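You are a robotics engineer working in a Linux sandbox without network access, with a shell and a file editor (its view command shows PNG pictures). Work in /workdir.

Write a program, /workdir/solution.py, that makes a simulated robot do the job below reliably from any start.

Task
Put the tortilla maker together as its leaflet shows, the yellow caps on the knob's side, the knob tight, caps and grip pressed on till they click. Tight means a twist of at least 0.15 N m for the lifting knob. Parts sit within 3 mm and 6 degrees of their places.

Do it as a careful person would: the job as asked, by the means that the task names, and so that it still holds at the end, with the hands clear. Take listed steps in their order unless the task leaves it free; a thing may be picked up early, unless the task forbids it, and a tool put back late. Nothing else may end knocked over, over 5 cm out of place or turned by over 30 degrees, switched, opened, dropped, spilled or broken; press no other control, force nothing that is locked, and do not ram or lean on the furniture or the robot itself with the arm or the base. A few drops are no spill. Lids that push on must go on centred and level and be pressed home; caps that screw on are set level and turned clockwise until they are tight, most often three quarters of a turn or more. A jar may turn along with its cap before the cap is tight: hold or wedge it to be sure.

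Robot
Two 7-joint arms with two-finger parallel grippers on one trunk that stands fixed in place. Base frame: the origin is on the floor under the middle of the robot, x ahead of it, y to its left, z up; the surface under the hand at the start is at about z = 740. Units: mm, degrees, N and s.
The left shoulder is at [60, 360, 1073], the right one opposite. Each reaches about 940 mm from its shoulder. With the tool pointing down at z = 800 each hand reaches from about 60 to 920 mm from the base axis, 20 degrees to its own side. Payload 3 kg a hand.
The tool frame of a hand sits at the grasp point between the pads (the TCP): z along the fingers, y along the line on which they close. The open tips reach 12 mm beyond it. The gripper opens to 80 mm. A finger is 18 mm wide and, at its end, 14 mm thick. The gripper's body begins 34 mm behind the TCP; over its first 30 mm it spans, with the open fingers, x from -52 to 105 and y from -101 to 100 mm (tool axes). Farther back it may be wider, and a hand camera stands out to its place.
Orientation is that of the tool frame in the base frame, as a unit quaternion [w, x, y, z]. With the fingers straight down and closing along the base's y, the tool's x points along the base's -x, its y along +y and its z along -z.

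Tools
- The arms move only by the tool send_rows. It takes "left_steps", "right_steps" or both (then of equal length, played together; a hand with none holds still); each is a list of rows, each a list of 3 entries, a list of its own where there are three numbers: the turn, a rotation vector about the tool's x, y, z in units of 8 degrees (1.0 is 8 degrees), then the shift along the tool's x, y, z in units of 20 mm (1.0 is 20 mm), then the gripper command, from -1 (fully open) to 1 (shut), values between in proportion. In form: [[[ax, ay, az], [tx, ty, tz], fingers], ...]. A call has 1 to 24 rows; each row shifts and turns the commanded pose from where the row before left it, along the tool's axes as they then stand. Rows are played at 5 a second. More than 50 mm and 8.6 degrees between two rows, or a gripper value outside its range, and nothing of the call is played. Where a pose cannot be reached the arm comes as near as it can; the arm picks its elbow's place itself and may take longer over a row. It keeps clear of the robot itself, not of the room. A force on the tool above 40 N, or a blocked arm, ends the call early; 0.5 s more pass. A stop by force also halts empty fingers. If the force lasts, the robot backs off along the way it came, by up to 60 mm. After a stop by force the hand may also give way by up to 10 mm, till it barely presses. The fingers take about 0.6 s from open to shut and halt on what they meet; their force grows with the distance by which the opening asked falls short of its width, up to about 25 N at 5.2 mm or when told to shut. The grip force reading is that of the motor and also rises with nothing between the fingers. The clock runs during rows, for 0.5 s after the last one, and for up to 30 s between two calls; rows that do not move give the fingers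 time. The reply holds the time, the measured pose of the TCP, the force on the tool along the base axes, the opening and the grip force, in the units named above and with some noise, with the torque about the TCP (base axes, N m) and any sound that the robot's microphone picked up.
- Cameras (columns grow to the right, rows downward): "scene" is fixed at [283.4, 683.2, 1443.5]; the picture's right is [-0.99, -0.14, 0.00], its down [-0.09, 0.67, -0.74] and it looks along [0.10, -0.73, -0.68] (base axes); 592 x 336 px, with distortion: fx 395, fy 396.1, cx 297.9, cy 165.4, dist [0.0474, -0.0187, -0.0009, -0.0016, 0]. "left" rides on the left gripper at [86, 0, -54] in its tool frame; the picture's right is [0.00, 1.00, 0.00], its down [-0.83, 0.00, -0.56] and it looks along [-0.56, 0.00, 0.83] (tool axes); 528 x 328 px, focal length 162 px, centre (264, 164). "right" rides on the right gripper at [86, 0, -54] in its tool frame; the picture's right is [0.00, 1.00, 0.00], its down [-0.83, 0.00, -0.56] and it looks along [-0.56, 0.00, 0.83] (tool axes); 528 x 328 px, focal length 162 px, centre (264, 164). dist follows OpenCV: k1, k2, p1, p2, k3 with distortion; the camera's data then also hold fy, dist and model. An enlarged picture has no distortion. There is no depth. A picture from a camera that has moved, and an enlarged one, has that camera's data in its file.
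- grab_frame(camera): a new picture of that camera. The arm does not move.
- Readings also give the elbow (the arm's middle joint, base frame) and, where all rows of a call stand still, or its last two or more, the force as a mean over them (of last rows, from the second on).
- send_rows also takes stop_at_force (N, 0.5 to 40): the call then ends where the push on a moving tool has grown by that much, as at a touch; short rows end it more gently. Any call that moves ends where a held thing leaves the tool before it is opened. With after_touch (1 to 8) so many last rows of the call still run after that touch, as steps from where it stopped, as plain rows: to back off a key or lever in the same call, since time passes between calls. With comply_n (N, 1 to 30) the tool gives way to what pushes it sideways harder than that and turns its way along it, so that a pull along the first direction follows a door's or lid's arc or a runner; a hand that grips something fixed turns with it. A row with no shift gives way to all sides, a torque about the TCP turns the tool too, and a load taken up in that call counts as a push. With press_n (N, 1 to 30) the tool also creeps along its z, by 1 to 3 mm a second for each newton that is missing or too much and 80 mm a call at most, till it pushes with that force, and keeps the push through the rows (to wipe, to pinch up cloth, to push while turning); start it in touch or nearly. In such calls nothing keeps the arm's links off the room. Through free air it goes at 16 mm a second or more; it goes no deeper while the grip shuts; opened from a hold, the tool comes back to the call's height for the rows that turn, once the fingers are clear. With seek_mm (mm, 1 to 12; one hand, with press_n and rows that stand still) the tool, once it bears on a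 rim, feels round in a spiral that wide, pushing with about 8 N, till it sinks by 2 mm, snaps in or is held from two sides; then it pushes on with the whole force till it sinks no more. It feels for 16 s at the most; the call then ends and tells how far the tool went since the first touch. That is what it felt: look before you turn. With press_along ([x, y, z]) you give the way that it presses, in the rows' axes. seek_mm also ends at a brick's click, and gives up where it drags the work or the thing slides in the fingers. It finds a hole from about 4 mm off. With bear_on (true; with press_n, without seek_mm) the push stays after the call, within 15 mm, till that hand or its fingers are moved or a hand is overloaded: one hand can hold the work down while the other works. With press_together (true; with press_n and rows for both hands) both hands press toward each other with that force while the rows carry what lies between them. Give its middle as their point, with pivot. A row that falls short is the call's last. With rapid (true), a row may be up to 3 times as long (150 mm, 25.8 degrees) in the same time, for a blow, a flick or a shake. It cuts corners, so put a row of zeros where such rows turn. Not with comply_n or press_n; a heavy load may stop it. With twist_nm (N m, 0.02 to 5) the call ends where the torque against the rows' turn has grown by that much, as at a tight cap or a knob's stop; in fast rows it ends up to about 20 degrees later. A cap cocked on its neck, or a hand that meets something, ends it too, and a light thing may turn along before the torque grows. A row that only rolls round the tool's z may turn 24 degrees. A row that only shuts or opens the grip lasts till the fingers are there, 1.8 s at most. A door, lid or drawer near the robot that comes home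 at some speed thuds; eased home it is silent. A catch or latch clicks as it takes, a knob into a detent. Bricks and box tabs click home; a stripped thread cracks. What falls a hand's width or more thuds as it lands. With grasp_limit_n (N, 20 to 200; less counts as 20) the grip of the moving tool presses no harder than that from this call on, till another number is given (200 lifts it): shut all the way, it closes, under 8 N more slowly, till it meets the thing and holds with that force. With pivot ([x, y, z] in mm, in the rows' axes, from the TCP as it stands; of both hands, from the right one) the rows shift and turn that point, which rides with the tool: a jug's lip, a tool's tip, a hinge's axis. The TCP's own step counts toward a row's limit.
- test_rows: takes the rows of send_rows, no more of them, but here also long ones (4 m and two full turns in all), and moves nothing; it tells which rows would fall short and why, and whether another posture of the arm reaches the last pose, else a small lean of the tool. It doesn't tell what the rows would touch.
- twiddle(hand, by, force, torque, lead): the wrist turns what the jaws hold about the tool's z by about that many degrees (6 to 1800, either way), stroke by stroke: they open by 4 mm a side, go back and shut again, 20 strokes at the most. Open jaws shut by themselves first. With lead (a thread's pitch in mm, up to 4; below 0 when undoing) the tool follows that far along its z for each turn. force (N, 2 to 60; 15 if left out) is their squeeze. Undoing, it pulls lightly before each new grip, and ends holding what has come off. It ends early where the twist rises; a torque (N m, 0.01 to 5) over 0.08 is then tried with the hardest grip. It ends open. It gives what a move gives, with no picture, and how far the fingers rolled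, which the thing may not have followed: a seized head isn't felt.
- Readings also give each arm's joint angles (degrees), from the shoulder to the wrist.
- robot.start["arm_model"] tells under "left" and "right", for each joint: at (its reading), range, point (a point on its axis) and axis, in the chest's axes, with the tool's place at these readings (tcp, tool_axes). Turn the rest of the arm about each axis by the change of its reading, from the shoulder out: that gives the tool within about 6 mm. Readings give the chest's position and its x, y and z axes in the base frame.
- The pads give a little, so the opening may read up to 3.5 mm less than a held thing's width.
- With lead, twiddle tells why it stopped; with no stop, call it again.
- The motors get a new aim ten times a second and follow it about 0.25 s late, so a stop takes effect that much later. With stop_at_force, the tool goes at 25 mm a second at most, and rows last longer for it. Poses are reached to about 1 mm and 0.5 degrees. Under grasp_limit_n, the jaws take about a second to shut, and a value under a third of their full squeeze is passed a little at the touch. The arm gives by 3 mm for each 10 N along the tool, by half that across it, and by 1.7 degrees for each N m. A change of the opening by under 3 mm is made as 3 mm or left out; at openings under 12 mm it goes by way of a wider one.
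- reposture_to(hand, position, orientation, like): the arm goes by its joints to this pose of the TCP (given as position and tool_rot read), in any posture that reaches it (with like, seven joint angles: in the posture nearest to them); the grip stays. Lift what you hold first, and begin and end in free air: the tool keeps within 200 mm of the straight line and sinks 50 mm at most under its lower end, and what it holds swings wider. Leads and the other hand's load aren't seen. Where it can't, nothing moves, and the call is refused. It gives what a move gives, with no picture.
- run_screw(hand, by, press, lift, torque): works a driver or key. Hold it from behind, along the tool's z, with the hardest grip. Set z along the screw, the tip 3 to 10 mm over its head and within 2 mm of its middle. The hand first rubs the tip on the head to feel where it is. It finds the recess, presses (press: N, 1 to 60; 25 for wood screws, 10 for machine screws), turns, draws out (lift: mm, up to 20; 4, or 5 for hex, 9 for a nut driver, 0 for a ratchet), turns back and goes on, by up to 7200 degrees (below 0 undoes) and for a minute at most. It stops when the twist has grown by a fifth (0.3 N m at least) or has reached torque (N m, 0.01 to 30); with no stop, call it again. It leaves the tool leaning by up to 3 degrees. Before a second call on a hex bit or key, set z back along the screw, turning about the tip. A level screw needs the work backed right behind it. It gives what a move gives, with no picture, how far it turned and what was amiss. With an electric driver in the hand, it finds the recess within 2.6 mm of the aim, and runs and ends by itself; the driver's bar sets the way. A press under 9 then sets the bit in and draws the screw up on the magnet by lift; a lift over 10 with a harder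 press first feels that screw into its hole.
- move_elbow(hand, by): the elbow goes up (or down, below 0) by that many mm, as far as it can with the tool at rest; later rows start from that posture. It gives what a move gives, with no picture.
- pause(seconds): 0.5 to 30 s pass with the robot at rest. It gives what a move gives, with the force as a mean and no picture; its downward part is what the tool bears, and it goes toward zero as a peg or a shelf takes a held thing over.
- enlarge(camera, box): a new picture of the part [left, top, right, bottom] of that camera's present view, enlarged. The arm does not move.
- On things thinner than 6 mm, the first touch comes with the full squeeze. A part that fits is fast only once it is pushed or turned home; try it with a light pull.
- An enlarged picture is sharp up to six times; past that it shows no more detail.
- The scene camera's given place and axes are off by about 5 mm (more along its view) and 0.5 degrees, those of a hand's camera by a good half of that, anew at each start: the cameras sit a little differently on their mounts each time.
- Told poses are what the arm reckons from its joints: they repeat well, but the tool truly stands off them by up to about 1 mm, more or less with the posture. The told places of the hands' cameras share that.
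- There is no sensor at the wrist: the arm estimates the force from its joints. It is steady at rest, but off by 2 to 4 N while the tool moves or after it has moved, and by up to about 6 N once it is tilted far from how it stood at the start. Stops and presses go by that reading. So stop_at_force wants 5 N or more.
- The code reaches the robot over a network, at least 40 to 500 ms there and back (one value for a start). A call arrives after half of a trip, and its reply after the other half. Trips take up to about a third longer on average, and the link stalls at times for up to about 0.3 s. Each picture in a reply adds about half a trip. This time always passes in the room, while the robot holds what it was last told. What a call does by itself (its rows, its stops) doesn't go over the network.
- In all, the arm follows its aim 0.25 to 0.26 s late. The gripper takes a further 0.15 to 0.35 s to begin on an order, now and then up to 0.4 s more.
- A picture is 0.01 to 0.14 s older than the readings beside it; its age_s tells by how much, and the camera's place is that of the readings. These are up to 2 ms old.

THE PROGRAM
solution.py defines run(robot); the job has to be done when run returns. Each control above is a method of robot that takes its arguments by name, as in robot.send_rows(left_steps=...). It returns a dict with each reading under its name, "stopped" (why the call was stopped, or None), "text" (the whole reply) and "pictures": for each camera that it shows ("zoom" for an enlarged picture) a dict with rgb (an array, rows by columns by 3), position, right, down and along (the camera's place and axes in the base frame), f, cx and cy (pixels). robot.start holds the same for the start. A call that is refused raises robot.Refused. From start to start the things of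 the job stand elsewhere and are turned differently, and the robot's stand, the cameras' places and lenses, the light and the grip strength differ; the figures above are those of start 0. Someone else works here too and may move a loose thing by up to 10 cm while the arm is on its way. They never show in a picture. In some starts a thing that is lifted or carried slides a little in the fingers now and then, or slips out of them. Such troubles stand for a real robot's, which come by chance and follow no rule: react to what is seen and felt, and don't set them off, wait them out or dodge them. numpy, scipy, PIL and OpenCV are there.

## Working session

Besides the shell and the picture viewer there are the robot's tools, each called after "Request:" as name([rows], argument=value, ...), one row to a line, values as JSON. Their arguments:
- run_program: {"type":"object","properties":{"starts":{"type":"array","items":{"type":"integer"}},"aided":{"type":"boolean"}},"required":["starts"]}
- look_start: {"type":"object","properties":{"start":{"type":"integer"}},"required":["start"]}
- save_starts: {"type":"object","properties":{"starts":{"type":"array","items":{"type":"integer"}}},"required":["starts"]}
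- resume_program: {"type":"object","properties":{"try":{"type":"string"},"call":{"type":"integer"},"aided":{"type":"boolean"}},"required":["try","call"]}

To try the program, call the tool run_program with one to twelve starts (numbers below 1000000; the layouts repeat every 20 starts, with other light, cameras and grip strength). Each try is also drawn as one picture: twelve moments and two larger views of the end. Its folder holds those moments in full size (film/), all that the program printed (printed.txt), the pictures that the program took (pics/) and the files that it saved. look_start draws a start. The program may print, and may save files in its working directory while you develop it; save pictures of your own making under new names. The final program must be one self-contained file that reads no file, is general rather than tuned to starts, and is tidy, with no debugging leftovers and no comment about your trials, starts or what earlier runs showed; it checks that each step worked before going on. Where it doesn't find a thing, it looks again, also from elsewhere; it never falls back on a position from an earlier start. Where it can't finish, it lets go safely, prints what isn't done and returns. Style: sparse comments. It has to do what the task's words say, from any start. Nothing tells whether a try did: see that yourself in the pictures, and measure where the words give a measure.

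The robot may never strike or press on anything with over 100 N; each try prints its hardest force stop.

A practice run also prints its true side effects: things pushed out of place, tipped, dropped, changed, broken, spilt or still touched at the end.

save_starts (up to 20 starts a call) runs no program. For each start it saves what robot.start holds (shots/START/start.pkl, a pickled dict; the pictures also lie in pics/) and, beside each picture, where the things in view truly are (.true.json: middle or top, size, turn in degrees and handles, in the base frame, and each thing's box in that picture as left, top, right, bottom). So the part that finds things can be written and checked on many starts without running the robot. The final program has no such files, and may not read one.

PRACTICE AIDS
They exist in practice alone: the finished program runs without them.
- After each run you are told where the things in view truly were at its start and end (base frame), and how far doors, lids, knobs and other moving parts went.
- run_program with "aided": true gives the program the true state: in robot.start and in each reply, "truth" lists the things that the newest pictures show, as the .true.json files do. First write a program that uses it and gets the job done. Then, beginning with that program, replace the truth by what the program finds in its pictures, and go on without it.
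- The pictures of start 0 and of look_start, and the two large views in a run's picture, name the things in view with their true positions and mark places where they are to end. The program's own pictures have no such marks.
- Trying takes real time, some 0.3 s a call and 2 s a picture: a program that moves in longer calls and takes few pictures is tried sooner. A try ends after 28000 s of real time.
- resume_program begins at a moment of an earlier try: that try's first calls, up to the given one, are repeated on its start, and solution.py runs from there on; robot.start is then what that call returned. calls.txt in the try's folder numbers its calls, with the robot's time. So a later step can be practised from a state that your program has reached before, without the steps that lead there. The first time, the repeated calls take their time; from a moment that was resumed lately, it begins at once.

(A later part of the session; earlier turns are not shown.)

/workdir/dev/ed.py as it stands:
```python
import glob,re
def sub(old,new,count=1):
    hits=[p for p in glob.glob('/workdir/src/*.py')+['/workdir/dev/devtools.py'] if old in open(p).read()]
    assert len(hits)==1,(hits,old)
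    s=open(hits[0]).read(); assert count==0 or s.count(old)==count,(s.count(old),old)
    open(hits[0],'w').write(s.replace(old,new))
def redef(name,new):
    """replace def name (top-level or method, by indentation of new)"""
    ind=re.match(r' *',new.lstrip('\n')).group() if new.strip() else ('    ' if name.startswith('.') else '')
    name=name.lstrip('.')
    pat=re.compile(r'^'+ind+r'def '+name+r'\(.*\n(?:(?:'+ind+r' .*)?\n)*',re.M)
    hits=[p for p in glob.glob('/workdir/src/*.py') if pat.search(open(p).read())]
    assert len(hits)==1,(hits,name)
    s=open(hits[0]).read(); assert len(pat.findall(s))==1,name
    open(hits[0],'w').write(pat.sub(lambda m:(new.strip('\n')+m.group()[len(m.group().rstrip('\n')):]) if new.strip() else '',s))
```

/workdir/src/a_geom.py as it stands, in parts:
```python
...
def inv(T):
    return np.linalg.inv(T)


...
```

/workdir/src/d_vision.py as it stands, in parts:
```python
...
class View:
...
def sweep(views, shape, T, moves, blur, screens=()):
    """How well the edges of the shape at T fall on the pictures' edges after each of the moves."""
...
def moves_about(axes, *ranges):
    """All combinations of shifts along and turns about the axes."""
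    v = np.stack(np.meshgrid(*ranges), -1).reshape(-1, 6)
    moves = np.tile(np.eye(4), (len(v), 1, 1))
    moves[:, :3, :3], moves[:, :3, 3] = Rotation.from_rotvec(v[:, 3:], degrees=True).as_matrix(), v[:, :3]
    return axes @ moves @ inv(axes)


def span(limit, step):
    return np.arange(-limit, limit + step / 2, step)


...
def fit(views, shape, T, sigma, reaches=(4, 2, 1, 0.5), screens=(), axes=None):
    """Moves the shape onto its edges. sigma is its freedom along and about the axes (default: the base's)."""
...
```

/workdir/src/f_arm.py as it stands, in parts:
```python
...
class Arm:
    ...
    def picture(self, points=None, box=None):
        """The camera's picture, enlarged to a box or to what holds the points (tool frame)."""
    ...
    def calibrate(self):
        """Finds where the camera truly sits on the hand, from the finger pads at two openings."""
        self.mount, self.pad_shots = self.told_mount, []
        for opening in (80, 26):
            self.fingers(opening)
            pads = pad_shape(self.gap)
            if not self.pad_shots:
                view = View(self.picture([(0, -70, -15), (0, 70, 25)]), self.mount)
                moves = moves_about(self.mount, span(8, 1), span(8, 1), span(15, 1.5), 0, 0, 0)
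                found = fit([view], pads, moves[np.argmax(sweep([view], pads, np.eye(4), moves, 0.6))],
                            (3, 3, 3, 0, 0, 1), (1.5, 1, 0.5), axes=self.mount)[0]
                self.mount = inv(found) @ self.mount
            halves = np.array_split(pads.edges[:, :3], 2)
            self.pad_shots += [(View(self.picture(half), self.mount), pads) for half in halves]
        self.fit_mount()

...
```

```bash
cd /workdir && cat src/h_plan.py src/i_skill.py
```

```text
# ---------------------------------------------------------------- choosing grasps

# Where each part is pinched: the points, best first, the yaws of the hand with the part's width there, and the pitches.
POST_SIDES = {0: 30, 90: 20, 180: 30, 270: 20}
GRASPS = {
    "liner": ([(94.5, 0, 14)], {90: 7, 270: 7}, span(45, 15)),
    "short post": ([(0, 0, 54), (0, 0, 40), (0, 0, 27)], POST_SIDES, span(90, 15)),
    "tall post": ([(0, 0, 78), (0, 0, 56), (0, 0, 34)], POST_SIDES, span(90, 15)),
    "plate": ([(0, 3, 33), (0, -12, 33)], {90: 29.6, 270: 29.6}, span(30, 10)),
    "lever": ([(0, 5, 12), (0, -30, 12), (0, 40, 12)], {90: 30, 270: 30}, span(40, 10)),
    "pin": ([(7, 0, 0), (5, 0, 0)], {0: 18}, span(20, 10)),
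    "cap": ([(12.5, 0, 0.6), (14, 0, 0.6), (5, 0, 0)], {180: 16.5}, span(60, 10)),
    "grip": ([(32, 0, 0), (44, 0, 0), (14, 0, 0)], {0: 26, 180: 26}, span(60, 15)),
    "knob": ([(0, 0, 20), (0, 0, 16)], {0: 28}, span(150, 15)),
}
# Further yaws, which only do for moving a part to a better place.
MAKESHIFTS = {"liner": {0: 29.4, 180: 29.4}, "pin": {180: 18}, "cap": {0: 16.5, 90: 17, 270: 17}, "knob": {180: 28}}
SLACK = 8  # how much wider than a part the fingers open around it


@dataclasses.dataclass
class Grasp:
    arm: Arm
    tool: np.ndarray  # in the part's frame
    width: float
    cost: float
    makeshift: bool = False
    start: np.ndarray = None  # the part's pose when it is taken
    goal: np.ndarray = None


@dataclasses.dataclass
class Task:
    """Where a part is to go, in the frame of the base."""
    kind: str
    seats: list
    entry: np.ndarray  # from the seat to where the part is clear of it
    joint: tuple = None  # the point of the part that the camera should see
    extra: object = None  # a further cost of a grasp at its goal
    filter: object = None  # whether a grasp will do at its goal


def same_poses(thing):
    """The poses that the part can equally be said to have."""
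    if thing.kind not in ROUND:
        return [max((thing.pose @ twin for twin in twins(thing.kind)), key=lambda T: round(T[2, 2], 1))]
    axis = ROUND[thing.kind]
    level = min((thing.pose @ turn(axis, a) for a in span(90, 0.5)), key=lambda T: abs(T[2, 1]))
    return [level @ turn(axis, a) for a in range(0, 360, 30)]


def all_grasps(world, kind):
    points, widths, pitches = GRASPS[kind]
    sides = {**widths, **MAKESHIFTS.get(kind, {})}
    for arm, (k, point), yaw, pitch, way in itertools.product(world.arms.values(), enumerate(points), sides, pitches, (3, 5.5, 8)):
        endwise = kind == "cap" and yaw % 180
        if not endwise or k == pitch == 0:
            tool = backed(pinch(SHAPES[kind].middle if endwise else point, yaw, pitch), way)
            yield Grasp(arm, tool, sides[yaw], min((pitch / 30) ** 2, 5) + (way - 3) / 2.5 + 1.5 * k, yaw not in widths)


def strain(grasp, pose, ignore=()):
    """The effort of holding a part that is at this pose, and of getting to and from it."""
    T = pose @ grasp.tool
    if T[2, 2] > -0.45 or abs(T[2, 1]) > 0.55:
        return np.inf
    cost = grasp.arm.effort(T, grasp.width + SLACK, ignore)
    if np.isfinite(cost):
        cost += 0.3 * grasp.arm.effort(raised(backed(T, 25), 25), grasp.width + SLACK, ignore)
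        cost += min(grasp.arm.chain.solve(grasp.arm.lifted(raised(T, 50), 60), passes=1)[1], 10)
    return cost + (lean(T[:3, 2], -Z) / 40) ** 2


def picks(world, thing, ignore=()):
    """The ways to take a part where it lies, the easiest first. Those like one that has failed count as harder."""
    options = []
    for grasp, start in itertools.product(all_grasps(world, thing.kind), same_poses(thing)):
        cost = grasp.cost + strain(grasp, start, ignore)
        if np.isfinite(cost):
            T = start @ grasp.tool
            cost += 3 * sum(arm is grasp.arm and distance(T, U) < 30 and angle(T, U) < 25 for arm, U in world.misses)
            options.append(dataclasses.replace(grasp, cost=cost, start=start))
    return sorted(options, key=lambda g: g.cost)


def easiest(world, thing, extra=lambda grasp, pose: 0):
    """The best grasp on a part that is not lifted; a hand that is near it is preferred."""
    grasps = [g for g in picks(world, thing) if not g.makeshift]
    if grasp := cheapest(grasps, [thing.pose], lambda g, pose: distance(g.arm.aim, pose) / 100 + extra(g, g.start)):
        return grasp
    raise Failed(f"no way to take hold of the {thing.kind}")


def placing_cost(world, task, thing, grasp, goal):
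    T, entry = goal @ grasp.tool, shift(world.base.pose[:3, :3] @ task.entry)
    if grasp.makeshift or lean(T[:3, 2], -Z) > 47 or task.filter and not task.filter(grasp, goal):
        return np.inf
    cost = strain(grasp, goal, [thing])
    if np.isinf(cost) or np.isinf(strain(grasp, entry @ goal, [thing])):
        return np.inf
    if task.joint is not None:
        screens = [s for t in world.assembly for s in t.solids]
        cost += 4 * hidden(apply(goal, [task.joint]), (T @ grasp.arm.mount)[:3, 3], screens)[0]
    return cost + 8 * (lean(T[:3, 2], -Z) > 33) + (task.extra(grasp, goal) if task.extra else 0)


def cheapest(grasps, goals, price, limit=np.inf):
    best = None
    for grasp, goal in itertools.product(grasps, goals):
        if grasp.cost >= limit:
            break
        cost = grasp.cost + price(grasp, goal)
        if cost < limit:
            best, limit = dataclasses.replace(grasp, cost=cost, goal=goal), cost
    return best


def plan_placing(world, task, thing, grasps):
    return cheapest(grasps, [world.base.pose @ seat for seat in task.seats], functools.partial(placing_cost, world, task, thing))


def free_spots(world, thing):
    """Places on the bare table, the roomiest and most central first."""
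    (x0, y0), (x1, _) = world.area
    spots = np.array([(x, y, TABLE + 2) for x in np.arange(x0 + 50, x1 - 150, 25) for y in np.arange(y0 + 100, 350, 25)])
    room = np.minimum(clearances(spots, [s for t in world.around([thing]) for s in t.solids]), spots[:, 0] - x0)
    radius = thing.shape.size / 2
    worth = np.minimum(room - radius, 60) - 0.15 * np.linalg.norm(spots[:, :2] - (480, 0), axis=1)
    chosen = []
    for k in np.argsort(-worth):
        if room[k] > 12 + min(radius, 60) and all(np.linalg.norm(spots[k] - spot) > 90 for spot in chosen):
            chosen.append(spots[k])
    return [spot - 2 * Z for spot in chosen[:10]]


def leeway(world, thing, pose):
    """How far the part at this pose would be from the other things and from the table's edges."""
    points = apply(raised(pose, 3), thing.shape.skin)
    return min([t.clearance(points) for t in world.around([thing])] + [(points[:, :2] - world.area[0]).min()])


def landings(thing):
    """The stances in which a part can be set down, each with the tilt from which it then has to settle."""
    stances = range(3 if "post" in thing.kind else 1)
    if thing.kind not in ROUND or max(T[2, 2] for T in same_poses(thing)) > 0.95:
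        return [(probes(thing.kind, stance)[0], 0) for stance in stances]
    tilts = [(0, 0), (15, 15), (-15, 15)] + ([(105, 40), (-105, 40)] if thing.kind == "knob" else [(30, 30), (-30, 30)])
    return [(on_floor(thing.shape, turn(Y, pitch)), tilt) for pitch, tilt in tilts]


def plan_stopover(world, task, thing, grasps, limit=np.inf):
    """A way to set the part down so that it can then be taken to its seat, or at least be stood up."""
    every, stances = list(all_grasps(world, thing.kind)), landings(thing)
    onward = sorted((p for g in every if task and g.cost < 3 and (p := plan_placing(world, task, thing, [g]))), key=lambda g: g.cost)
    righting = [dataclasses.replace(g, cost=40) for g in every[2::3] if lean(g.tool[:3, 2], -Z) > 38
                and lean(g.tool[:3, 2], -Z) < 63 and apply(stances[0][0] @ g.tool, hand_shape(30).skin)[:, 2].min() > 0]
    best, price = None, lambda g, pose: strain(g, pose, [thing])
    for spot in free_spots(world, thing) if onward or not task else ():
        for (stance, tilt), yaw in itertools.product(stances, range(0, 360, 30)):
            pose = shift(spot) @ turn(Z, yaw) @ stance
            if thing.shape.is_large and leeway(world, thing, pose) < 25:
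                continue
            second = cheapest(onward + righting, [pose], price, limit) if task else None
            later = tilt / 4 + (second.cost if second else 80 * bool(task))
            if first := cheapest(grasps, [pose], price, limit - later):
                limit = first.cost + later
                best = dataclasses.replace(first, cost=limit)
        if best and limit < 25:
            break
    return best


# ---------------------------------------------------------------- handling parts

SPIRAL = np.array([0.3 * np.sqrt(k) * np.array([0, np.sin(2.4 * k), np.cos(2.4 * k)]) for k in range(18)])


def inspect(arm, thing):
    """Measures a loose part from close by, and makes sure that it and its neighbours are where they were."""
    world = arm.world
    arm.rest()
    if forget_moved(world, [arm.look(box=(0, 0, 1, 1))], thing.middle):
        raise Failed("something has been moved")
    views = [arm.look(thing.points)]
    level = grounded(thing)
    start, freedom = (thing.pose, (3, 3, 0.7, 0.5, 0.5, 3)) if level is None else (level, FLAT)
    others = [] if thing.kind in SPURS else LOOKALIKES.get(thing.kind, [])
    fits = [refit(world, views, thing, freedom, start=start @ other) for other in [UPRIGHT] + others]
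    shown = lambda T: thing.shape.edges[views[0].outline(thing.shape, T, screens_for(thing, world.things))[0], 14].sum()
    T, score = max([(fits[0][0], fits[0][1] + 0.03)] + fits[1:], key=lambda r: (r[1] - 0.4) * shown(r[0]))
    log("inspect", thing.kind, [(round(s, 2), round(shown(U))) for U, s in fits], T[:3, 3] - thing.pose[:3, 3], angle(T, thing.pose))  # DEV
    same, thing.pose = alike(thing.kind, T, thing.pose, 5, 7), T
    if score < (0.45 if same else 0.75):
        world.forget(thing)
    if score < 0.45 or not same:
        raise Failed(f"the {thing.kind} does not lie as it did")


def close_on(thing, grasp, loose=True):
    arm, world = grasp.arm, grasp.arm.world
    log("take", thing.kind, arm.side, thing.middle, grasp.cost, rotvec(grasp.tool))  # DEV
    thing.pose = grasp.start
    world.misses.append((arm, thing.pose @ grasp.tool))
    arm.other.park()
    arm.fingers(grasp.width + SLACK)
    arm.travel(raised(backed(thing.pose @ grasp.tool, 25), 25))
    if loose:
        inspect(arm, thing)
    arm.go(backed(thing.pose @ grasp.tool, 25), 60)
    left = advance(arm, 25 * arm.aim[:3, 2], 9, 25)
    if left < 2.5 or advance(arm, left * arm.aim[:3, 2], 9, 8) < 3:
        arm.fingers(0)
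    log("closed", arm.gap, arm.read("grasp_force"), arm.read("force"))  # DEV
    if not -4 < arm.gap - grasp.width < 2:
        if loose:
            world.forget(thing)
        raise Failed(f"the fingers missed the {thing.kind}")
    world.misses.pop()


def take(thing, grasp):
    arm = grasp.arm
    close_on(thing, grasp)
    arm.bear(thing)
    arm.go(raised(arm.aim, 30), 50)
    arm.rest()
    see_held(arm)


def release(arm, width):
    thing, arm.held = arm.held, None
    if thing:
        thing.pose = arm.pose @ arm.hold
    arm.fingers(width + SLACK)
    if stopped := arm.line(backed(arm.aim, 25), 60):
        raise Failed(f"the {arm.side} hand is caught ({stopped})")
    arm.aim = arm.pose
    arm.go(raised(arm.aim, 25), 100)


def see_base(world, views, kinds=("base", "short post", "tall post")):
    """Measures the base with its posts. The more of it the plate hides, the more of its pose is taken as known."""
    base, firm = world.base, [t for t in world.assembly if t.kind in kinds]
    others, freedom = [t for t in world.things if t not in firm], (3, 3, 2, 0.3, 0.3, 3)
    for plate in world.all("plate"):
        freedom = FLAT if plate.seated else freedom if plate in world.around() else (3, 3, 0, 0, 0, 0)
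    start = shift(*base.pose[:2, 3], np.median(world.heights)) @ turn(Z, heading(base.pose[:3, 0]))
    T, score = refit(world, views, joined(firm), freedom, start=start, known=others)
    if score < 0.45:
        raise Failed("the base is not where it was")
    if freedom[2]:
        world.heights.append(T[2, 3])
    world.carry(T @ inv(base.pose))


def align(arm, seat, gap, focus=None, anchor=None):
    """Brings the held part to the gap before its seat, seeing both in the same pictures.

    anchor is the mating part, a point on it, and where that point belongs on the base."""
    world, thing = arm.world, arm.held
    for limit in (1, 1, 1, 1.5, 2):
        arm.rest()
        thing.pose = arm.pose @ arm.hold
        close = [] if focus is None else [near(apply(thing.pose, focus), 26)]
        views = [arm.look(points) for points in [world.base.points, thing.points] + close]
        see_held(arm, views[1:])
        see_base(world, views)
        goal = world.base.pose @ seat @ inv(arm.hold)
        if anchor:
            mate, point, place = anchor
            seen = refit(world, views, mate, (1, 1, 0, 0, 0, 0.3))[0]
            error = apply(inv(world.base.pose) @ seen, point) - place
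            goal = shift(world.base.pose[:3, :3] @ (error - error @ unit(gap) * unit(gap))) @ goal
            log("anchor", apply(inv(world.base.pose) @ seen, point) - place)  # DEV
        if arm.room(goal) < -0.5 or arm.chain.solve(goal, passes=1)[0] is None:
            raise Failed(f"the {thing.kind} has slid too far in the fingers")
        T = shift(world.base.pose[:3, :3] @ gap) @ goal
        settled = distance(T, arm.aim) < 1.3 * limit and angle(T, arm.aim) < limit ** 2
        log("align", thing.kind, "daim", T[:3, 3] - arm.aim[:3, 3], angle(T, arm.aim), "hold", arm.hold[:3, 3], "base", world.base.pose[:3, 3], rotvec(world.base.pose))  # DEV
        arm.go(T, 30, stop_at_force=10)
        if settled:
            return
    raise Failed(f"the {thing.kind} does not hold still")


def advance(arm, way, force, speed=15):
    """Moves till the push has grown by the force. Returns how much of the way is left."""
    start = arm.pose
    offset = arm.aim @ inv(start)
    if arm.line(shift(way) @ arm.aim, speed, stop_at_force=force):
        arm.aim = offset @ arm.pose
    left = float((start[:3, 3] + way - arm.pose[:3, 3]) @ unit(way))
    log("advance", way, "moved", arm.pose[:3, 3] - start[:3, 3], "left", left, arm.read("force"), bool(arm.world.state["stopped"]))  # DEV
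    return left


def lower(arm, drop, force, short=2.7):
    """Lowers the held part till it is at most so far short, trying a little aside where it catches."""
    goal = raised(arm.aim, -drop)
    for aside in 1.4 * np.roll(SPIRAL[:14], -1, axis=1):
        if aside.any():
            arm.line(shift(aside + drop * Z) @ goal, 10)
        if (drop := advance(arm, -drop * Z, force, 20 if drop > 15 else 9)) < short:
            return
    raise Failed(f"the {arm.held.kind} does not go down into its place")


def press(arm, direction, force, rows=4, **options):
    start = arm.pose  # DEV
    along = (direction @ arm.pose[:3, :3]).tolist()
    arm.world.play({arm: [arm.aim] * rows}, press_n=force, press_along=along, **options)
    log("press", options, "moved", arm.pose[:3, 3] - start[:3, 3], arm.read("force"), brief(arm.world.state))  # DEV


def check_seat(arm, thing, seat, limit=3.0, turn_limit=4.0):
    """Looks whether a part that has been let go lies in its seat."""
    world = arm.world
    arm.rest()
    views = [arm.look(world.base.points), arm.look(thing.points)]
    see_base(world, views)
    thing.pose, score = refit(world, views, thing, (2, 2, 2, 2, 2, 2))
    goal = world.base.pose @ seat
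    thing.seated = False  # DEV
    log("check", thing.kind, score, apply(inv(world.base.pose), thing.middle) - apply(seat, thing.shape.middle), rotvec(inv(goal) @ thing.pose))  # DEV
    if score < 0.45 or not alike(thing.kind, thing.pose, goal, limit, turn_limit):
        raise Failed(f"the {thing.kind} is not in its place")
    thing.seated = True


def set_down(arm, grasp):
    arm.travel(raised(grasp.goal, 25) @ inv(arm.hold))
    arm.rest()
    see_held(arm)
    arm.go(raised(grasp.goal, 6) @ inv(arm.hold), 40)
    advance(arm, -7.5 * Z, 6, 10)
    release(arm, grasp.width)


def best_of(plans):
    return min(((thing, plan) for thing, plan in plans if plan), key=lambda p: p[1].cost, default=(None, None))


def plan_clearing(world, things):
    """A loose part that keeps the hands from one of these, and a way to move it off."""
    others = [t for t in world.around() if t.kind in GRASPS and not t.seated]
    for thing, other in itertools.product(things, others):
        if other is not thing and other.clearance(thing.points) < 40 and picks(world, thing, [other]):
            if grasp := plan_stopover(world, None, other, picks(world, other)):
                return other, grasp
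    return None, None


def ways_out(world, thing):
    """The best level shifts that take a part into the open, each with its worth."""
    room = lambda way: leeway(world, thing, shift(way) @ thing.pose)
    worth = lambda way: min(room(way), 32) - np.linalg.norm(way) / 10
    frees = lambda way: bool(picks(world, Thing(thing.kind, shift(way - 4 * unit(way)) @ thing.pose), [thing]))
    ways = [length * turn(Z, a)[:3, 0] for length in (15, 30, 45, 70) for a in range(0, 360, 15)]
    ways = [way for way in ways if all(room(k / 8 * way) > min(room(0), 2) - 1.5 for k in range(1, 9))]
    return [(way, worth(way) + 30 * frees(way)) for way in sorted(ways, key=worth)[-20:]]


def rake(world, thing):
    """Frees a low part that the fingers can't get around: pushes it from behind, or else draws it under the fingertips."""
    middle, options = thing.middle * (1, 1, 0), []
    points = thing.points - middle
    foot, top = points[:, 2].min(), points[np.linalg.norm(points[:, :2], axis=1) < 20, 2].max()
    ways = ways_out(world, thing)
    for (way, worth), arm, yaw, pitch in itertools.product(ways, world.arms.values(), range(0, 360, 30), (0, 12, -12)):
        behind = (points @ unit(way)).min() - (23 if yaw % 180 else 14)
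        for ahead, height, cost in ((behind, foot + 5, 3 * bool(yaw % 90)), (0, top + 2, 10), (5, top + 2, 14)):
            T = backed(pinch(middle + ahead * unit(way) + height * Z, heading(way) + yaw, pitch), 11)
            options.append((cost + abs(pitch) / 4 - worth, arm, T, way, height > top))
    for _, arm, T, way, on_top in sorted(options, key=lambda o: o[0]):
        if all(arm.effort(shift(step) @ T, 0, [thing]) < 7 for step in (0 * Z, way, way / 2, 40 * Z)):
            log("rake", thing.kind, thing.middle, way, on_top, arm.side, T[:3, 3], rotvec(T))  # DEV
            arm.other.park()
            arm.fingers(0)
            arm.travel(raised(T, 30))
            advance(arm, -(30 + 6 * on_top) * Z, 6, 12)
            arm.line(raised(arm.aim, -2 * on_top), 10)
            arm.line(shift(way) @ arm.aim, 20, stop_at_force=14 if on_top else 7)
            return arm.go(raised(arm.aim, 45), 60)


def fetch(world, task):
    """Picks up a part and brings it before one of its seats. Returns the grasp and that seat."""
    for _ in range(5):
        on_base = [t for t in world.loose(task.kind) if world.base.is_within(25, np.r_[t.middle[:2], TABLE])]
        options = {thing: picks(world, thing) for thing in on_base or world.loose(task.kind)}
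        thing, grasp = best_of((t, plan_placing(world, task, t, grasps)) for t, grasps in options.items())
        limit = grasp.cost - 3 if grasp else np.inf
        moved, move = best_of((t, plan_stopover(world, task, t, grasps, limit))
                              for t, grasps in options.items() if grasps and limit > 10)
        if not grasp and not move:
            moved, move = plan_clearing(world, options)
        if move:
            take(moved, move)
            set_down(move.arm, move)
        elif grasp:
            seat = inv(world.base.pose) @ grasp.goal
            take(thing, grasp)
            grasp.arm.travel(world.base.pose @ shift(task.entry) @ seat @ inv(grasp.arm.hold))
            grasp.arm.entry = grasp.arm.aim
            return grasp, seat
        else:
            break
    for thing, grasps in options.items():
        if not grasps and np.ptp(thing.points[:, 2]) < 50:
            rake(world, thing)
        world.forget(thing)
    raise Failed(f"no way to bring the {task.kind} to its place" if options else f"the {task.kind} is nowhere to be seen")
```

```bash
cd /workdir && cat src/j_steps.py
```

```text
# ---------------------------------------------------------------- the leaflet's steps

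ROLLS = [turn(X, a) for a in (0, -12, 12, -24, 24)]
HINGES = {"plate": (103, 57), "lever": (-103, 80)}
LEVELS = {"plate": 24, "lever": 69}
FAR_ENDS = {"plate": (55, -51, 0), "lever": (0, 155, 0)}
PUSH_FITS = {"cap": (18, 11.5), "grip": (60, 24)}  # length, and how far it goes over its mate
STUD = shift(55, -51, 44)


def fit_liner(world):
    grasp, seat = fetch(world, Task("liner", [shift(0, 0, 20)], 25 * Z))
    arm, thing = grasp.arm, grasp.arm.held
    align(arm, seat, 10 * Z)
    lower(arm, 9.5, 6)
    centre, square = arm.aim, 1.4 * np.array([(1, 1, 0), (1, -1, 0), (-1, -1, 0), (-1, 1, 0), (0, 0, 0)])
    for corner in square:  # its far edge may lie on the rim unfelt
        arm.line(shift(world.base.pose[:3, :3] @ corner) @ centre, 5, stop_at_force=10)
    release(arm, grasp.width)
    check_seat(arm, thing, seat, 2, 1.2)


def fit_post(world, kind, y):
    holes = [shift(x, y, 8) for x in (-26, 26)]
    holes = [hole for hole in holes if all(distance(world.base.pose @ hole, t.pose) > 5 for t in world.assembly)]
    for hole in holes:
        if post := started(world, kind, hole, Z, 2):
            post.pose, post.seated = world.base.pose @ hole, True
            return
    grasp, seat = fetch(world, Task(kind, [hole @ twin for hole in holes for twin in twins(kind)], 36 * Z, (0, 0, 18)))
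    arm, thing = grasp.arm, grasp.arm.held
    align(arm, seat, 20 * Z, (0, 0, 0))
    if advance(arm, -23 * Z, 7, 10) > 5:
        press(arm, -Z, 15, seek_mm=2)
    release(arm, grasp.width)
    check_seat(arm, thing, seat, 3.5)
    thing.pose = world.base.pose @ seat


def draw_base_near(world):
    """Draws the base toward the robot by a post, where its far end is out of easy reach."""
    way = min(world.base.pose[0, 3] - 630, world.base.points[:, 0].min() - world.area[0, 0])
    while way > 15 and min(t.clearance(world.base.points - (way + 5) * X) for t in world.around(world.assembly)) < 3:
        way -= 5
    if way <= 15:
        return
    post = min((t for t in world.assembly if "post" in t.kind), key=lambda t: t.pose[0, 3])
    grasp = cheapest(picks(world, post), [shift(-way * X) @ post.pose], lambda g, goal: strain(g, goal, world.assembly))
    if not grasp:
        return
    close_on(post, grasp, loose=False)
    left = advance(grasp.arm, -way * X, 22, 25)
    world.carry(shift((left - way) * X))
    release(grasp.arm, grasp.width)
    grasp.arm.rest()
    see_base(world, [grasp.arm.look(world.base.points)])


def nudge(arm, goal):
    """A very small level move, repeated till the readings show it."""
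    for _ in range(5):
        way, twist = (goal - arm.pose)[:3, 3] * (1, 1, 0), rotvec(goal @ inv(arm.pose))[2]
        way[np.abs(way) < 0.3] = 0
        if not way.any() and abs(twist) < 0.2:
            break
        arm.go(shift(arm.aim[:3, 3] + 0.7 * way) @ turn(Z, 0.8 * twist) @ shift(-arm.aim[:3, 3]) @ arm.aim, 15, stop_at_force=10)


def see_hinge(arm, thing):
    """Measures how the plate or the lever lies between its posts, by its long edges and its end. Returns how well they show."""
    world, (y, z), gauge = arm.world, HINGES[thing.kind], joined([thing])
    edges = gauge.shape.edges
    gauge.shape.edges = edges[(np.abs(edges[:, 4]) > 0.9) | (edges[:, 1] / y > 1.1)]
    end, inward = apply(world.base.pose, [(0, y + way * np.sign(y), z + 15) for way in (15, -18)])
    peer(arm, inward, world.base.middle)  # from here the end shows against the table
    views = [arm.look(world.base.points), arm.look(near(end, 42))]
    see_base(world, views)
    across = (inv(world.base.pose) @ thing.pose)[0, 3]
    starts = [world.base.pose @ shift(across, along, LEVELS[thing.kind]) for along in (0, -4, 4, -8, 8)]
    fits = [refit(world, views, gauge, FLAT, start=start, known=world.around([thing])) for start in starts]
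    thing.pose, score = max(fits, key=lambda r: r[1])
    return score


def see_lie(arm, thing):
    """Measures how the plate or the lever lies on the base itself, whose posts may lean. Returns how well it shows."""
    world = arm.world
    peer(arm, *apply(world.base.pose, [125 * Z, 125 * Y, -125 * Y]))
    views = [arm.look(apply(world.base.pose, [(-90, y, 24), (90, y, 24), (0, y, 98), (0, 0, 24)])) for y in (-130, 130)]
    see_base(world, views, ["base"])
    starts = [world.base.pose @ shift(0, 0, LEVELS[thing.kind]) @ turn(Z, yaw) for yaw in (0, -1, 1)]
    thing.pose, score = max((refit(world, views, thing, FLAT, start=start) for start in starts), key=lambda r: r[1])
    return score


def true_up(world, kind, see=see_lie):
    """Sets the plate or the lever straight, with its hole on the hinge's line."""
    thing, seat = world.all(kind)[0], shift(LEVELS[kind] * Z)
    grasp = easiest(world, thing)
    arm, marks = grasp.arm, np.array([HINGES[kind][0] * Y, FAR_ENDS[kind]])
    arm.other.park()
    for limit in (1, 1, 1, 1.25, 1.6, np.inf):
        score = see(arm, thing)
        at_hinge, at_end = apply(inv(world.base.pose @ seat) @ thing.pose, marks) - marks
        log("true_up", thing.kind, score, at_hinge, at_end)  # DEV
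        if abs(at_hinge[1]) < 0.5 * limit and np.linalg.norm(at_end) < 1.2 * limit:
            break
        close_on(thing, dataclasses.replace(grasp, start=thing.pose), loose=False)
        along = (inv(thing.pose) @ arm.pose - grasp.tool)[1, 3]  # across, the fingers have centred the part
        nudge(arm, world.base.pose @ seat @ shift(along * Y) @ grasp.tool)
        release(arm, grasp.width)
        thing.pose = world.base.pose @ seat
    if score < 0.4 or np.linalg.norm([at_hinge, at_end], axis=1).max() > 2.8:
        raise Failed(f"the {kind} does not lie straight")


def fit_plate(world):
    """The plate only just fits between the posts, so it passes the tall ones at a distance and the short ones leaning on the tall."""
    grasp, seat = fetch(world, Task("plate", [shift(LEVELS["plate"] * Z)], 90 * Z))
    arm, thing = grasp.arm, grasp.arm.held
    hover = lambda *offset: arm.go(world.base.pose @ shift(offset) @ seat @ inv(arm.hold), 12)
    align(arm, seat, 84 * Z, (0, 100, 30))
    for y, height in ((4.5, 84), (-2, 62)):
        hover(0, y, height)
        lower(arm, 22, 8)
    for x in (0, 1.8, -1.8, 3.4, -3.4):  # a bar that lands on a post tips the plate in the fingers, unfelt
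        hover(x, -0.4, 37)
        advance(arm, -15 * Z, 8)
        arm.rest()
        see_held(arm)
        log("bar", x, apply(inv(world.base.pose @ seat) @ thing.pose, 100 * Y))  # DEV
        if apply(inv(world.base.pose @ seat) @ thing.pose, 100 * Y)[2] < 26:
            break
    else:
        raise Failed("the plate does not go between the posts")
    lower(arm, 16, 12)
    advance(arm, -9 * Z, 9, 10)
    release(arm, grasp.width)
    check_seat(arm, thing, seat, 6, 2)


def fit_lever(world):
    grasp, seat = fetch(world, Task("lever", [shift(LEVELS["lever"] * Z)], 43 * Z))
    arm, thing = grasp.arm, grasp.arm.held
    align(arm, seat, 35 * Z, (0, -103, 5))
    lower(arm, 29, 8)
    advance(arm, -9 * Z, 8, 10)
    release(arm, grasp.width)
    check_seat(arm, thing, seat, 6, 2)


def thread_pin(arm, pin, seat):
    """Feeds the pin in short steps, following the base, and tries a little aside where it catches on a rim."""
    world = arm.world
    offset = (inv(world.base.pose) @ arm.aim @ arm.hold)[:3, 3] - seat[:3, 3]
    out, centre, catches = offset[0], offset * (0, 1, 1), 0

    def feed(out):
        arm.line(world.base.pose @ shift(out * X + centre + SPIRAL[catches]) @ seat @ inv(arm.hold), 10, stop_at_force=6)
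        f, st, b = arm.read("force"), bool(world.state["stopped"]), world.base.pose  # DEV
        pin.pose = arm.pose @ arm.hold
        see_base(world, [arm.look(world.base.points)])
        rel = inv(world.base.pose @ shift(seat[:3, 3])) @ pin.pose  # DEV
        log("feed", out, catches, "head", rel[:3, 3], "F", f @ b[:3, :3], st, "base", apply(inv(b) @ world.base.pose, seat[:3, 3]) - seat[:3, 3], angle(b, world.base.pose))  # DEV
        return (inv(world.base.pose) @ pin.pose)[0, 3] - seat[0, 3]

    while catches < (len(SPIRAL) if out < -14 else 5):
        if catches:
            feed(out - 2.5)
        aim, hold = min(out + 6, 0.7), arm.hold
        out = max(out, feed(aim))
        if -64 < out < -58 and not catches:
            see_held(arm)
            log("midway", angle(arm.hold, hold), (arm.hold - hold)[:3, 3])  # DEV
            if angle(arm.hold, hold) > 15:
                raise Failed("the pin has missed the hole")
            arm.hold = hold
        if out < aim - 3:
            catches += 1
        elif aim > 0:
            return
        else:
            centre, catches = np.clip(0.9 * (centre + SPIRAL[catches]), -1.5, 1.5), 0
    if out < -45:  # farther in, it is let go to find its own line
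        raise Failed("the pin does not go through")


def nearest(world, point):
    """The fitted part that is closest to a point of the base."""
    return min((t for t in world.assembly if t.seated), key=lambda t: np.linalg.norm(t.middle - apply(world.base.pose, point)))


def post_anchor(world, side, y, z):
    post, hole = nearest(world, (26 * side, y, 45)), np.array([36 * side, y, z])
    return post, apply(inv(post.pose) @ world.base.pose, hole), hole


def fit_pin(world, hinge):
    y, z = HINGES[hinge]
    seat = shift(-54, y, z)
    true_up(world, hinge, see_hinge)
    if pin := started(world, "pin", seat, -X, 72):
        grasp = easiest(world, pin)
        close_on(pin, grasp, loose=False)
        seat[:3, :3] = (inv(world.base.pose) @ pin.pose)[:3, :3]
        grasp.arm.bear(pin, world.base.pose @ shift(-100 * X) @ seat @ grasp.tool)
    else:
        unseen = lambda grasp, goal: 5 * hides_tip(grasp.arm, inv(grasp.tool))
        grasp, seat = fetch(world, Task("pin", [seat @ roll for roll in ROLLS], -100 * X, extra=unseen))
        pin = grasp.arm.held
        align(grasp.arm, seat, -93 * X, (103, 0, 0), post_anchor(world, -1, y, z))
    thread_pin(grasp.arm, pin, seat)
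    release(grasp.arm, grasp.width)
    check_seat(grasp.arm, pin, seat)


def best_stroke(arm, goal):
    """The yaw at which the hand best begins its clockwise strokes on the knob, and how long they can be."""
    knobs, yaws = arm.world.all("knob"), range(360, 0, -10)
    poses = [goal @ backed(pinch(GRASPS["knob"][0][0], yaw), 4) for yaw in yaws]
    rolls = [arm.chain.solve(T, passes=1)[0][6] if arm.effort(T, 28 + SLACK, knobs) < 12 else np.nan for T in poses]
    unbroken = np.abs(np.diff(rolls * 2)) < 25
    ways = [10 * int(np.cumprod(unbroken[k:k + 13]).sum()) - 20 for k in range(len(yaws))]
    way, _, yaw = max((way, -abs(np.nan_to_num(roll) + 55), yaw - 10) for way, roll, yaw in zip(ways, rolls, yaws))
    return yaw, way


def tighten(arm, turns):
    """Screws the knob down in strokes till the fingers feel a lasting twist against them."""
    world, top = arm.world, arm.aim
    way = best_stroke(arm, world.base.pose @ STUD)[1]
    idle, felt = [arm.read("wrist_torque")[2]], [0.0]

    def roll(degrees, step, **options):
        path = between(arm.aim, backed(arm.aim, -degrees / 200) @ turn(Z, degrees), int(np.ceil(abs(degrees) / step)))
        world.play({arm: path}, **options)
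        return arm.read("wrist_torque")[2] - np.mean(idle)

    for turned in np.arange(0, turns + 3, way / 360):
        if turned < turns - 1.5:
            roll(way, 22 if turned else 8, twist_nm=0.35)
        while turned >= turns - 1.5 and angle(arm.aim, top) < way - 20:
            felt.append(roll(15, 8))
            if felt[-1] > 0.2 or np.mean(felt[-2:]) > 0.13:
                twist = np.mean([roll(1.5, 1) for _ in range(8)])
                log("twist", turned, turns, np.array(felt[-3:]), twist, np.mean(idle))  # DEV
                if twist > 0.18:
                    return
        arm.fingers(28 + SLACK)
        roll(-angle(arm.aim, top), 22)
        top = backed(top, -way / 360 * (turned < turns))
        arm.go(top)
        idle.append(arm.read("wrist_torque")[2])
        arm.fingers(0)
        if not 24 < arm.gap < 30:
            break
    raise Failed("the knob does not get tight")


def started(world, kind, seat, direction, reach):
    """The loose part, if any, that is on its way into the seat already. It is taken to be in line with that seat."""
    for thing in world.loose(kind):
        out = (inv(world.base.pose) @ thing.pose - seat)[:3, 3] @ direction
        in_line = world.base.pose @ shift(max(out, 0) * direction) @ seat
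        if out < reach and alike(kind, thing.pose, in_line, 9, 15):
            thing.pose = in_line
            return thing
    return None


def fit_knob(world):
    goal, plate = world.base.pose @ STUD, world.all("plate")[0]
    strokes = {arm: best_stroke(arm, goal) for arm in world.arms.values()}
    log("strokes", list(strokes.values()))  # DEV

    def begins_stroke(grasp, pose):
        yaw, way = strokes[grasp.arm]
        return way > 40 and angle(pose @ grasp.tool, goal @ pinch((0, 0, 0), yaw)) < 5

    if knob := started(world, "knob", STUD, Z, 9):
        arm = max(strokes, key=lambda a: strokes[a][1])
        close_on(knob, Grasp(arm, pinch((0, 0, 24), strokes[arm][0]), 28, 0, start=shift(knob.pose[:3, 3] - goal[:3, 3]) @ goal))
    else:
        grasp, seat = fetch(world, Task("knob", [STUD @ turn(Z, a) for a in range(0, 360, 10)], 30 * Z, filter=begins_stroke))
        arm, knob = grasp.arm, grasp.arm.held
        align(arm, seat, 16 * Z, (0, 0, -5), (plate, (55, -51, 31), (55, -51, 55)))
        lower(arm, 13, 6, 5.5)
        knob.pose, arm.held = arm.pose @ arm.hold, None
    tighten(arm, knob.pose[2, 3] - (world.base.pose @ STUD)[2, 3])
    knob.pose = goal
    release(arm, 28)
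    arm.rest()
    plate.pose = refit(world, [arm.look(plate.points)], plate, FLAT)[0]
    knob.pose = plate.pose @ raised(STUD, -LEVELS["plate"])
    check_seat(arm, knob, inv(world.base.pose) @ knob.pose, 3.5, 6)
    knob.pose = world.base.pose @ STUD


def best_prop(arm, point, direction, beside, tilts=(0, 15, 30, 42)):
    """The cost of pushing on a point with the side of the shut fingers, and the pose for it."""
    options = []
    for sense, tilt, roll in itertools.product((1, -1), tilts, span(30, 15)):
        T = shift(point) @ turn(direction, roll) @ pinch((0, 0, 0), heading(sense * direction), -sense * tilt)
        T = T @ shift(9 * sense, 0, -10 if tilt else -4)
        cost = arm.effort(shift(-5 * direction) @ T, 0, beside=beside) + ((tilt - 15) / 15) ** 2 + (roll / 20) ** 2
        if np.isfinite(cost):
            cost += arm.effort(raised(shift(-12 * direction) @ T, 40), 0, beside=beside)
        options.append((cost, T))
    return min(options, key=lambda o: o[0])


def prop(arm, point, direction, **options):
    """Sets the shut fingers against a point."""
    cost, T = best_prop(arm, point, direction, arm.other.read("joint angles"), **options)
    if np.isinf(cost):
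        raise Failed(f"no way for the {arm.side} hand to push")
    arm.fingers(0)
    arm.travel(shift(-12 * direction) @ T)
    advance(arm, 13 * direction, 6, 10)


def squeeze(arm, direction):
    """Presses both hands toward each other, harder and harder, till what lies between them snaps."""
    world, helper = arm.world, arm.other
    apart = distance(arm.pose, helper.pose)
    for _ in range(16):
        pushes = np.array([-arm.read("force"), helper.read("force")]) @ direction
        log("squeeze", pushes, apart - distance(arm.pose, helper.pose), arm.read("force"))  # DEV
        if "snap" in world.heard or pushes.min() > 29 or pushes.max() > 34 or distance(arm.pose, helper.pose) < apart - 12:
            break
        if SKIP and arm.gap > 5 and pushes.min() > 6: break  # DEV
        uneven = np.clip(0.15 * (pushes[1] - pushes[0]), -1.5, 1.5)
        steps = {arm: uneven + 1.8, helper: uneven - 1.8}
        world.play({hand: between(hand.aim, shift(step * direction) @ hand.aim, 2) for hand, step in steps.items()})
    world.play({hand: between(hand.aim, hand.pose, 5) for hand in (arm, helper)})


def withdraw(arm, direction):
    arm.go(shift(-8 * direction) @ arm.aim, 30)
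    arm.go(raised(shift(-12 * direction) @ arm.aim, 45), 80)


def push_fit(world, kind, seat, anchor, mate, back):
    """Slides a cap or the grip onto its mate and presses it home, while the other hand backs the mate."""
    length, depth = PUSH_FITS[kind]
    out, costs = seat[:3, 0], {}
    inward = -world.base.pose[:3, :3] @ out
    if any(t.seated and distance(t.pose, world.base.pose @ seat) < 8 for t in world.all(kind)):
        return

    def backing(grasp, goal):
        q = grasp.arm.chain.solve(goal @ grasp.tool)[0]
        key = (grasp.arm, *np.round(q / 10))
        if key not in costs:
            costs[key] = best_prop(grasp.arm.other, apply(mate.pose, back), -inward, q)[0]
        return costs[key]

    world.heard = ""
    if thing := started(world, kind, seat, out, depth - 3):
        grasp = easiest(world, thing, backing)
        arm = grasp.arm
        close_on(thing, grasp, loose=False)
        arm.hold = inv(arm.aim) @ thing.pose
        prop(arm.other, apply(mate.pose, back), -inward)
    else:
        grasp, seat = fetch(world, Task(kind, [seat @ roll for roll in ROLLS], (depth + 20) * out, extra=backing))
        arm, thing = grasp.arm, grasp.arm.held
        prop(arm.other, apply(mate.pose, back), -inward)
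        align(arm, seat, (depth + 12) * out, (-8, 0, 0), anchor)
        slide_on(arm, inward, depth)
    thing.pose, arm.held = arm.pose @ arm.hold, None
    squeeze(arm, inward)
    thing.pose, thing.seated = world.base.pose @ seat, "snap" in world.heard
    release(arm, grasp.width)
    if not thing.seated:
        prop(arm, apply(thing.pose, (length + 2) * X), inward, tilts=[0])
        squeeze(arm, inward)
        thing.seated = "snap" in world.heard
        withdraw(arm, inward)
    withdraw(arm.other, -inward)
    arm.other.park()
    if not thing.seated:
        raise Failed(f"the {kind} did not click")
    arm.rest()
    see_base(world, [arm.look(world.base.points)])


def slide_on(arm, inward, depth):
    """From 12 mm before the mate's end, slides the held part over it, trying a little aside where it catches."""
    start, axes, backed_at = shift(9 * inward) @ arm.aim, (arm.aim @ arm.hold)[:3, :3], arm.other.pose
    for aside in 1.8 * SPIRAL:
        arm.go(shift(axes @ aside) @ start, 15)
        left = advance(arm, (depth + 0.5) * inward, 7, 8) + (arm.other.pose - backed_at)[:3, 3] @ inward
        if left < depth / 2 - 2:
            return
    raise Failed(f"the {arm.held.kind} does not go on")


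def fit_cap(world, hinge):
    y, z = HINGES[hinge]
    push_fit(world, "cap", shift(37.5, y, z), post_anchor(world, 1, y, z), nearest(world, (-3, y, z)), (0, 0, 0))


def fit_grip(world):
    lever = world.all("lever")[0]
    push_fit(world, "grip", shift(0, 125, 80) @ turn(Z, 90), (lever, (0, 149, 11), (0, 149, 80)), lever, (0, -118, 11))


def get_ready(world):
    for arm in world.arms.values():
        arm.park()
        arm.calibrate()
    survey(world, afresh=True)


TRIES = 12
STEPS = [
    ("finding the parts", get_ready),
    ("the liner", fit_liner),
    ("the first short post", fit_post, "short post", 103),
    ("drawing the base into reach", draw_base_near),
    ("the second short post", fit_post, "short post", 103),
    ("the first tall post", fit_post, "tall post", -103), ("the second tall post", fit_post, "tall post", -103),
    ("drawing the base into reach", draw_base_near),
    ("the plate", fit_plate), ("the plate's pin", fit_pin, "plate"),
    ("the knob", fit_knob), ("straightening the plate", true_up, "plate"),
    ("the lever", fit_lever), ("the lever's pin", fit_pin, "lever"),
    ("the first cap", fit_cap, "plate"), ("the second cap", fit_cap, "lever"),
    ("the grip", fit_grip), ("straightening the lever", true_up, "lever"),
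]


def put_away(arm):
    """Draws a held part back from the work and lays it on the table."""
    world, thing = arm.world, arm.held
    if arm.entry is not None and arm.line(arm.entry, 15, stop_at_force=7):
        return release(arm, arm.gap)
    grasp = Grasp(arm, inv(arm.hold), arm.gap, 0, goal=arm.origin)
    try:
        return set_down(arm, plan_stopover(world, None, thing, [grasp]) or grasp)
    except Failed:
        log("put_away", traceback.format_exc())  # DEV
        if not arm.held:
            raise
    spot = (free_spots(world, thing) + [apply(arm.origin, thing.shape.middle)])[0]
    arm.travel(shift(*(spot - arm.aim[:3, 3])[:2], TABLE + min(thing.shape.size + 20, 150) - arm.aim[2, 3]) @ arm.aim)
    advance(arm, (TABLE + 14 - arm.aim[2, 3]) * Z, 6, 15)
    return release(arm, arm.gap)


def retire(arm):
    if arm.held:
        put_away(arm)
    arm.park()


def clear_hands(world):
    """Frees both hands and takes them away from the work."""
    first, second = sorted(world.arms.values(), key=lambda a: a.held is not None)
    for arm in (first, second):
        arm.line(arm.pose, 30)
        if not arm.held and arm.room(arm.pose) < 14:
            release(arm, arm.gap if arm.opening == 0 and arm.gap > 3 else arm.opening - SLACK)
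    try:
        retire(first)
    finally:
        retire(second)


def persist(world, name, step, *arguments):
    """Tries a step several times, clearing the hands and looking over the table anew in between. Returns whether it worked."""
    for attempt in range(TRIES):
        try:
            if attempt:
                clear_hands(world)
            if attempt and step is not get_ready:
                survey(world)
            step(world, *arguments)
            return True
        except (Failed, world.robot.Refused) as error:
            print(f"Setback with {name}: {error}.")
            failed(world, error, attempt)  # DEV
    return False


def run(robot):
    robot = dev_robot(robot)  # DEV
    world, todo = World(robot), list(STEPS)
    todo = dev_restore(world)  # DEV
    checkpoint(world, len(STEPS) - len(todo))  # DEV
    while todo and persist(world, *todo[0]):
        todo.pop(0)
        checkpoint(world, len(STEPS) - len(todo))  # DEV
    if todo:
        print(f"Not done: {', '.join(step[0] for step in todo)}.")
    for _ in range(3):
        try:
            return clear_hands(world)
        except (Failed, robot.Refused) as error:
            print(f"The hands are not clear yet: {error}.")
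```

```bash
cd /workdir && cat > /tmp/e.py <<'E'
from ed import *
sub('''                view = View(self.picture([(0, -70, -15), (0, 70, 25)]), self.mount)
                moves = moves_about(self.mount, span(8, 1), span(8, 1), span(15, 1.5), 0, 0, 0)
                found = fit([view], pads, moves[np.argmax(sweep([view], pads, np.eye(4), moves, 0.6))],
                            (3, 3, 3, 0, 0, 1), (1.5, 1, 0.5), axes=self.mount)[0]
                self.mount = inv(found) @ self.mount
''','''                view = View(self.picture([(0, -70, -10), (0, 70, -10), (0, 0, 25)]), self.mount)
                moves = moves_about(self.mount, span(8, 1), span(8, 1), span(15, 1.5), 0, 0, 0)
                fits = [fit([view], pads, move, (3, 3, 3, 0, 0, 1), (1.5, 1, 0.5), axes=self.mount)
                        for move in moves[np.argsort(-sweep([view], pads, np.eye(4), moves, 0.6))[:40]]]
                self.mount = inv(max(fits, key=lambda r: r[1])[0]) @ self.mount
''')
E
PYTHONPATH=dev python3 /tmp/e.py; for r in 050_start233 050_start238; do grep -n "FAILED\|rake\|CHECKPOINT\|found" runs/$r/log.txt | tail -12 | cut -c1-200; done; cat dev/topview.py | head -30
```

```text
159:[666 902s r1222] found ['short post'] short post [736.3  -99.83 753.28] 0.91
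160:[666 902s r1243] rake short post [736.3  -99.83 754.5 ] [ -0. -15.   0.] False right [736.3 -47.7 755.5] [  0. 180.  -0.]
162:[672 927s r1258] FAILED Failed('no way to bring the short post to its place') 
174:[672 927s r1258] CHECKPOINT f672
176:[725 980s r1314] found ['short post'] short post [ 736.83 -101.    752.83] 0.94
177:[725 980s r1336] rake short post [ 736.83 -101.    754.5 ] [ -0. -15.   0.] False right [736.83 -48.92 755.5 ] [  0. 180.  -0.]
179:[731 1005s r1352] FAILED Failed('no way to bring the short post to its place') 
191:[731 1005s r1352] CHECKPOINT f731
193:[784 1057s r1409] found ['short post'] short post [ 736.91 -102.73  753.37] 0.86
194:[784 1057s r1425] rake short post [ 736.91 -102.73  754.5 ] [ -0. -15.   0.] False right [736.91 -50.87 755.5 ] [  0. 180.  -0.]
196:[790 1081s r1440] FAILED Failed('no way to bring the short post to its place') 
208:[790 1081s r1440] CHECKPOINT f790
357:[1130 1253s r1887] found ['tall post'] tall post [808.46 -27.08 753.31] 0.92
358:[1130 1253s r1903] rake tall post [808.46 -27.08 754.5 ] [ 0. 15.  0.] False right [806.17 -90.87 755.26] [179.01  -0.    18.82]
360:[1136 1276s r1918] FAILED Failed('no way to bring the tall post to its place') 
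372:[1136 1276s r1918] CHECKPOINT f1136
374:[1189 1318s r1967] found ['tall post'] tall post [808.46 -26.97 753.32] 0.89
375:[1189 1318s r1974] rake tall post [808.46 -26.97 754.5 ] [ 0. 15.  0.] False right [806.18 -90.66 755.26] [179.01  -0.    18.82]
377:[1195 1340s r1988] FAILED Failed('no way to bring the tall post to its place') 
389:[1195 1340s r1988] CHECKPOINT f1195
391:[1248 1379s r2032] found ['tall post'] tall post [808.48 -27.02 753.22] 0.89
392:[1248 1379s r2043] rake tall post [808.48 -27.02 754.5 ] [ 0. 15.  0.] False right [806.2  -90.67 755.26] [179.01  -0.    18.82]
394:[1254 1405s r2059] FAILED Failed('no way to bring the tall post to its place') 
406:[1254 1405s r2059] CHECKPOINT f1254
def topview(w,name='view/out.png',extra=(),k=1.0):
    im=np.full((int(1000*k),int(1300*k),3),255,np.uint8)
    px=lambda p:np.c_[(600-p[:,1])*k,(1150-p[:,0])*k].round().astype(np.int32)
    (x0,y0),(x1,y1)=w.area
    cv2.polylines(im,[px(np.array([(x0,y0),(x1,y0),(x1,y1),(x0,y1)]))],True,(0,0,0))
    for t in list(w.things)+list(extra):
        if t.kind=='wall': continue
        col=(0,0,255) if t in extra else (0,160,0) if t.seated else (160,160,160) if t.kind=='clutter' else (200,0,0)
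        for p in t.pieces: cv2.polylines(im,[cv2.convexHull(px(p))],True,col)
        if t.kind!='clutter': cv2.putText(im,t.kind,tuple(int(a) for a in px(t.middle[None])[0]),0,.4,(0,0,0))
    cv2.imwrite(name,im)
```

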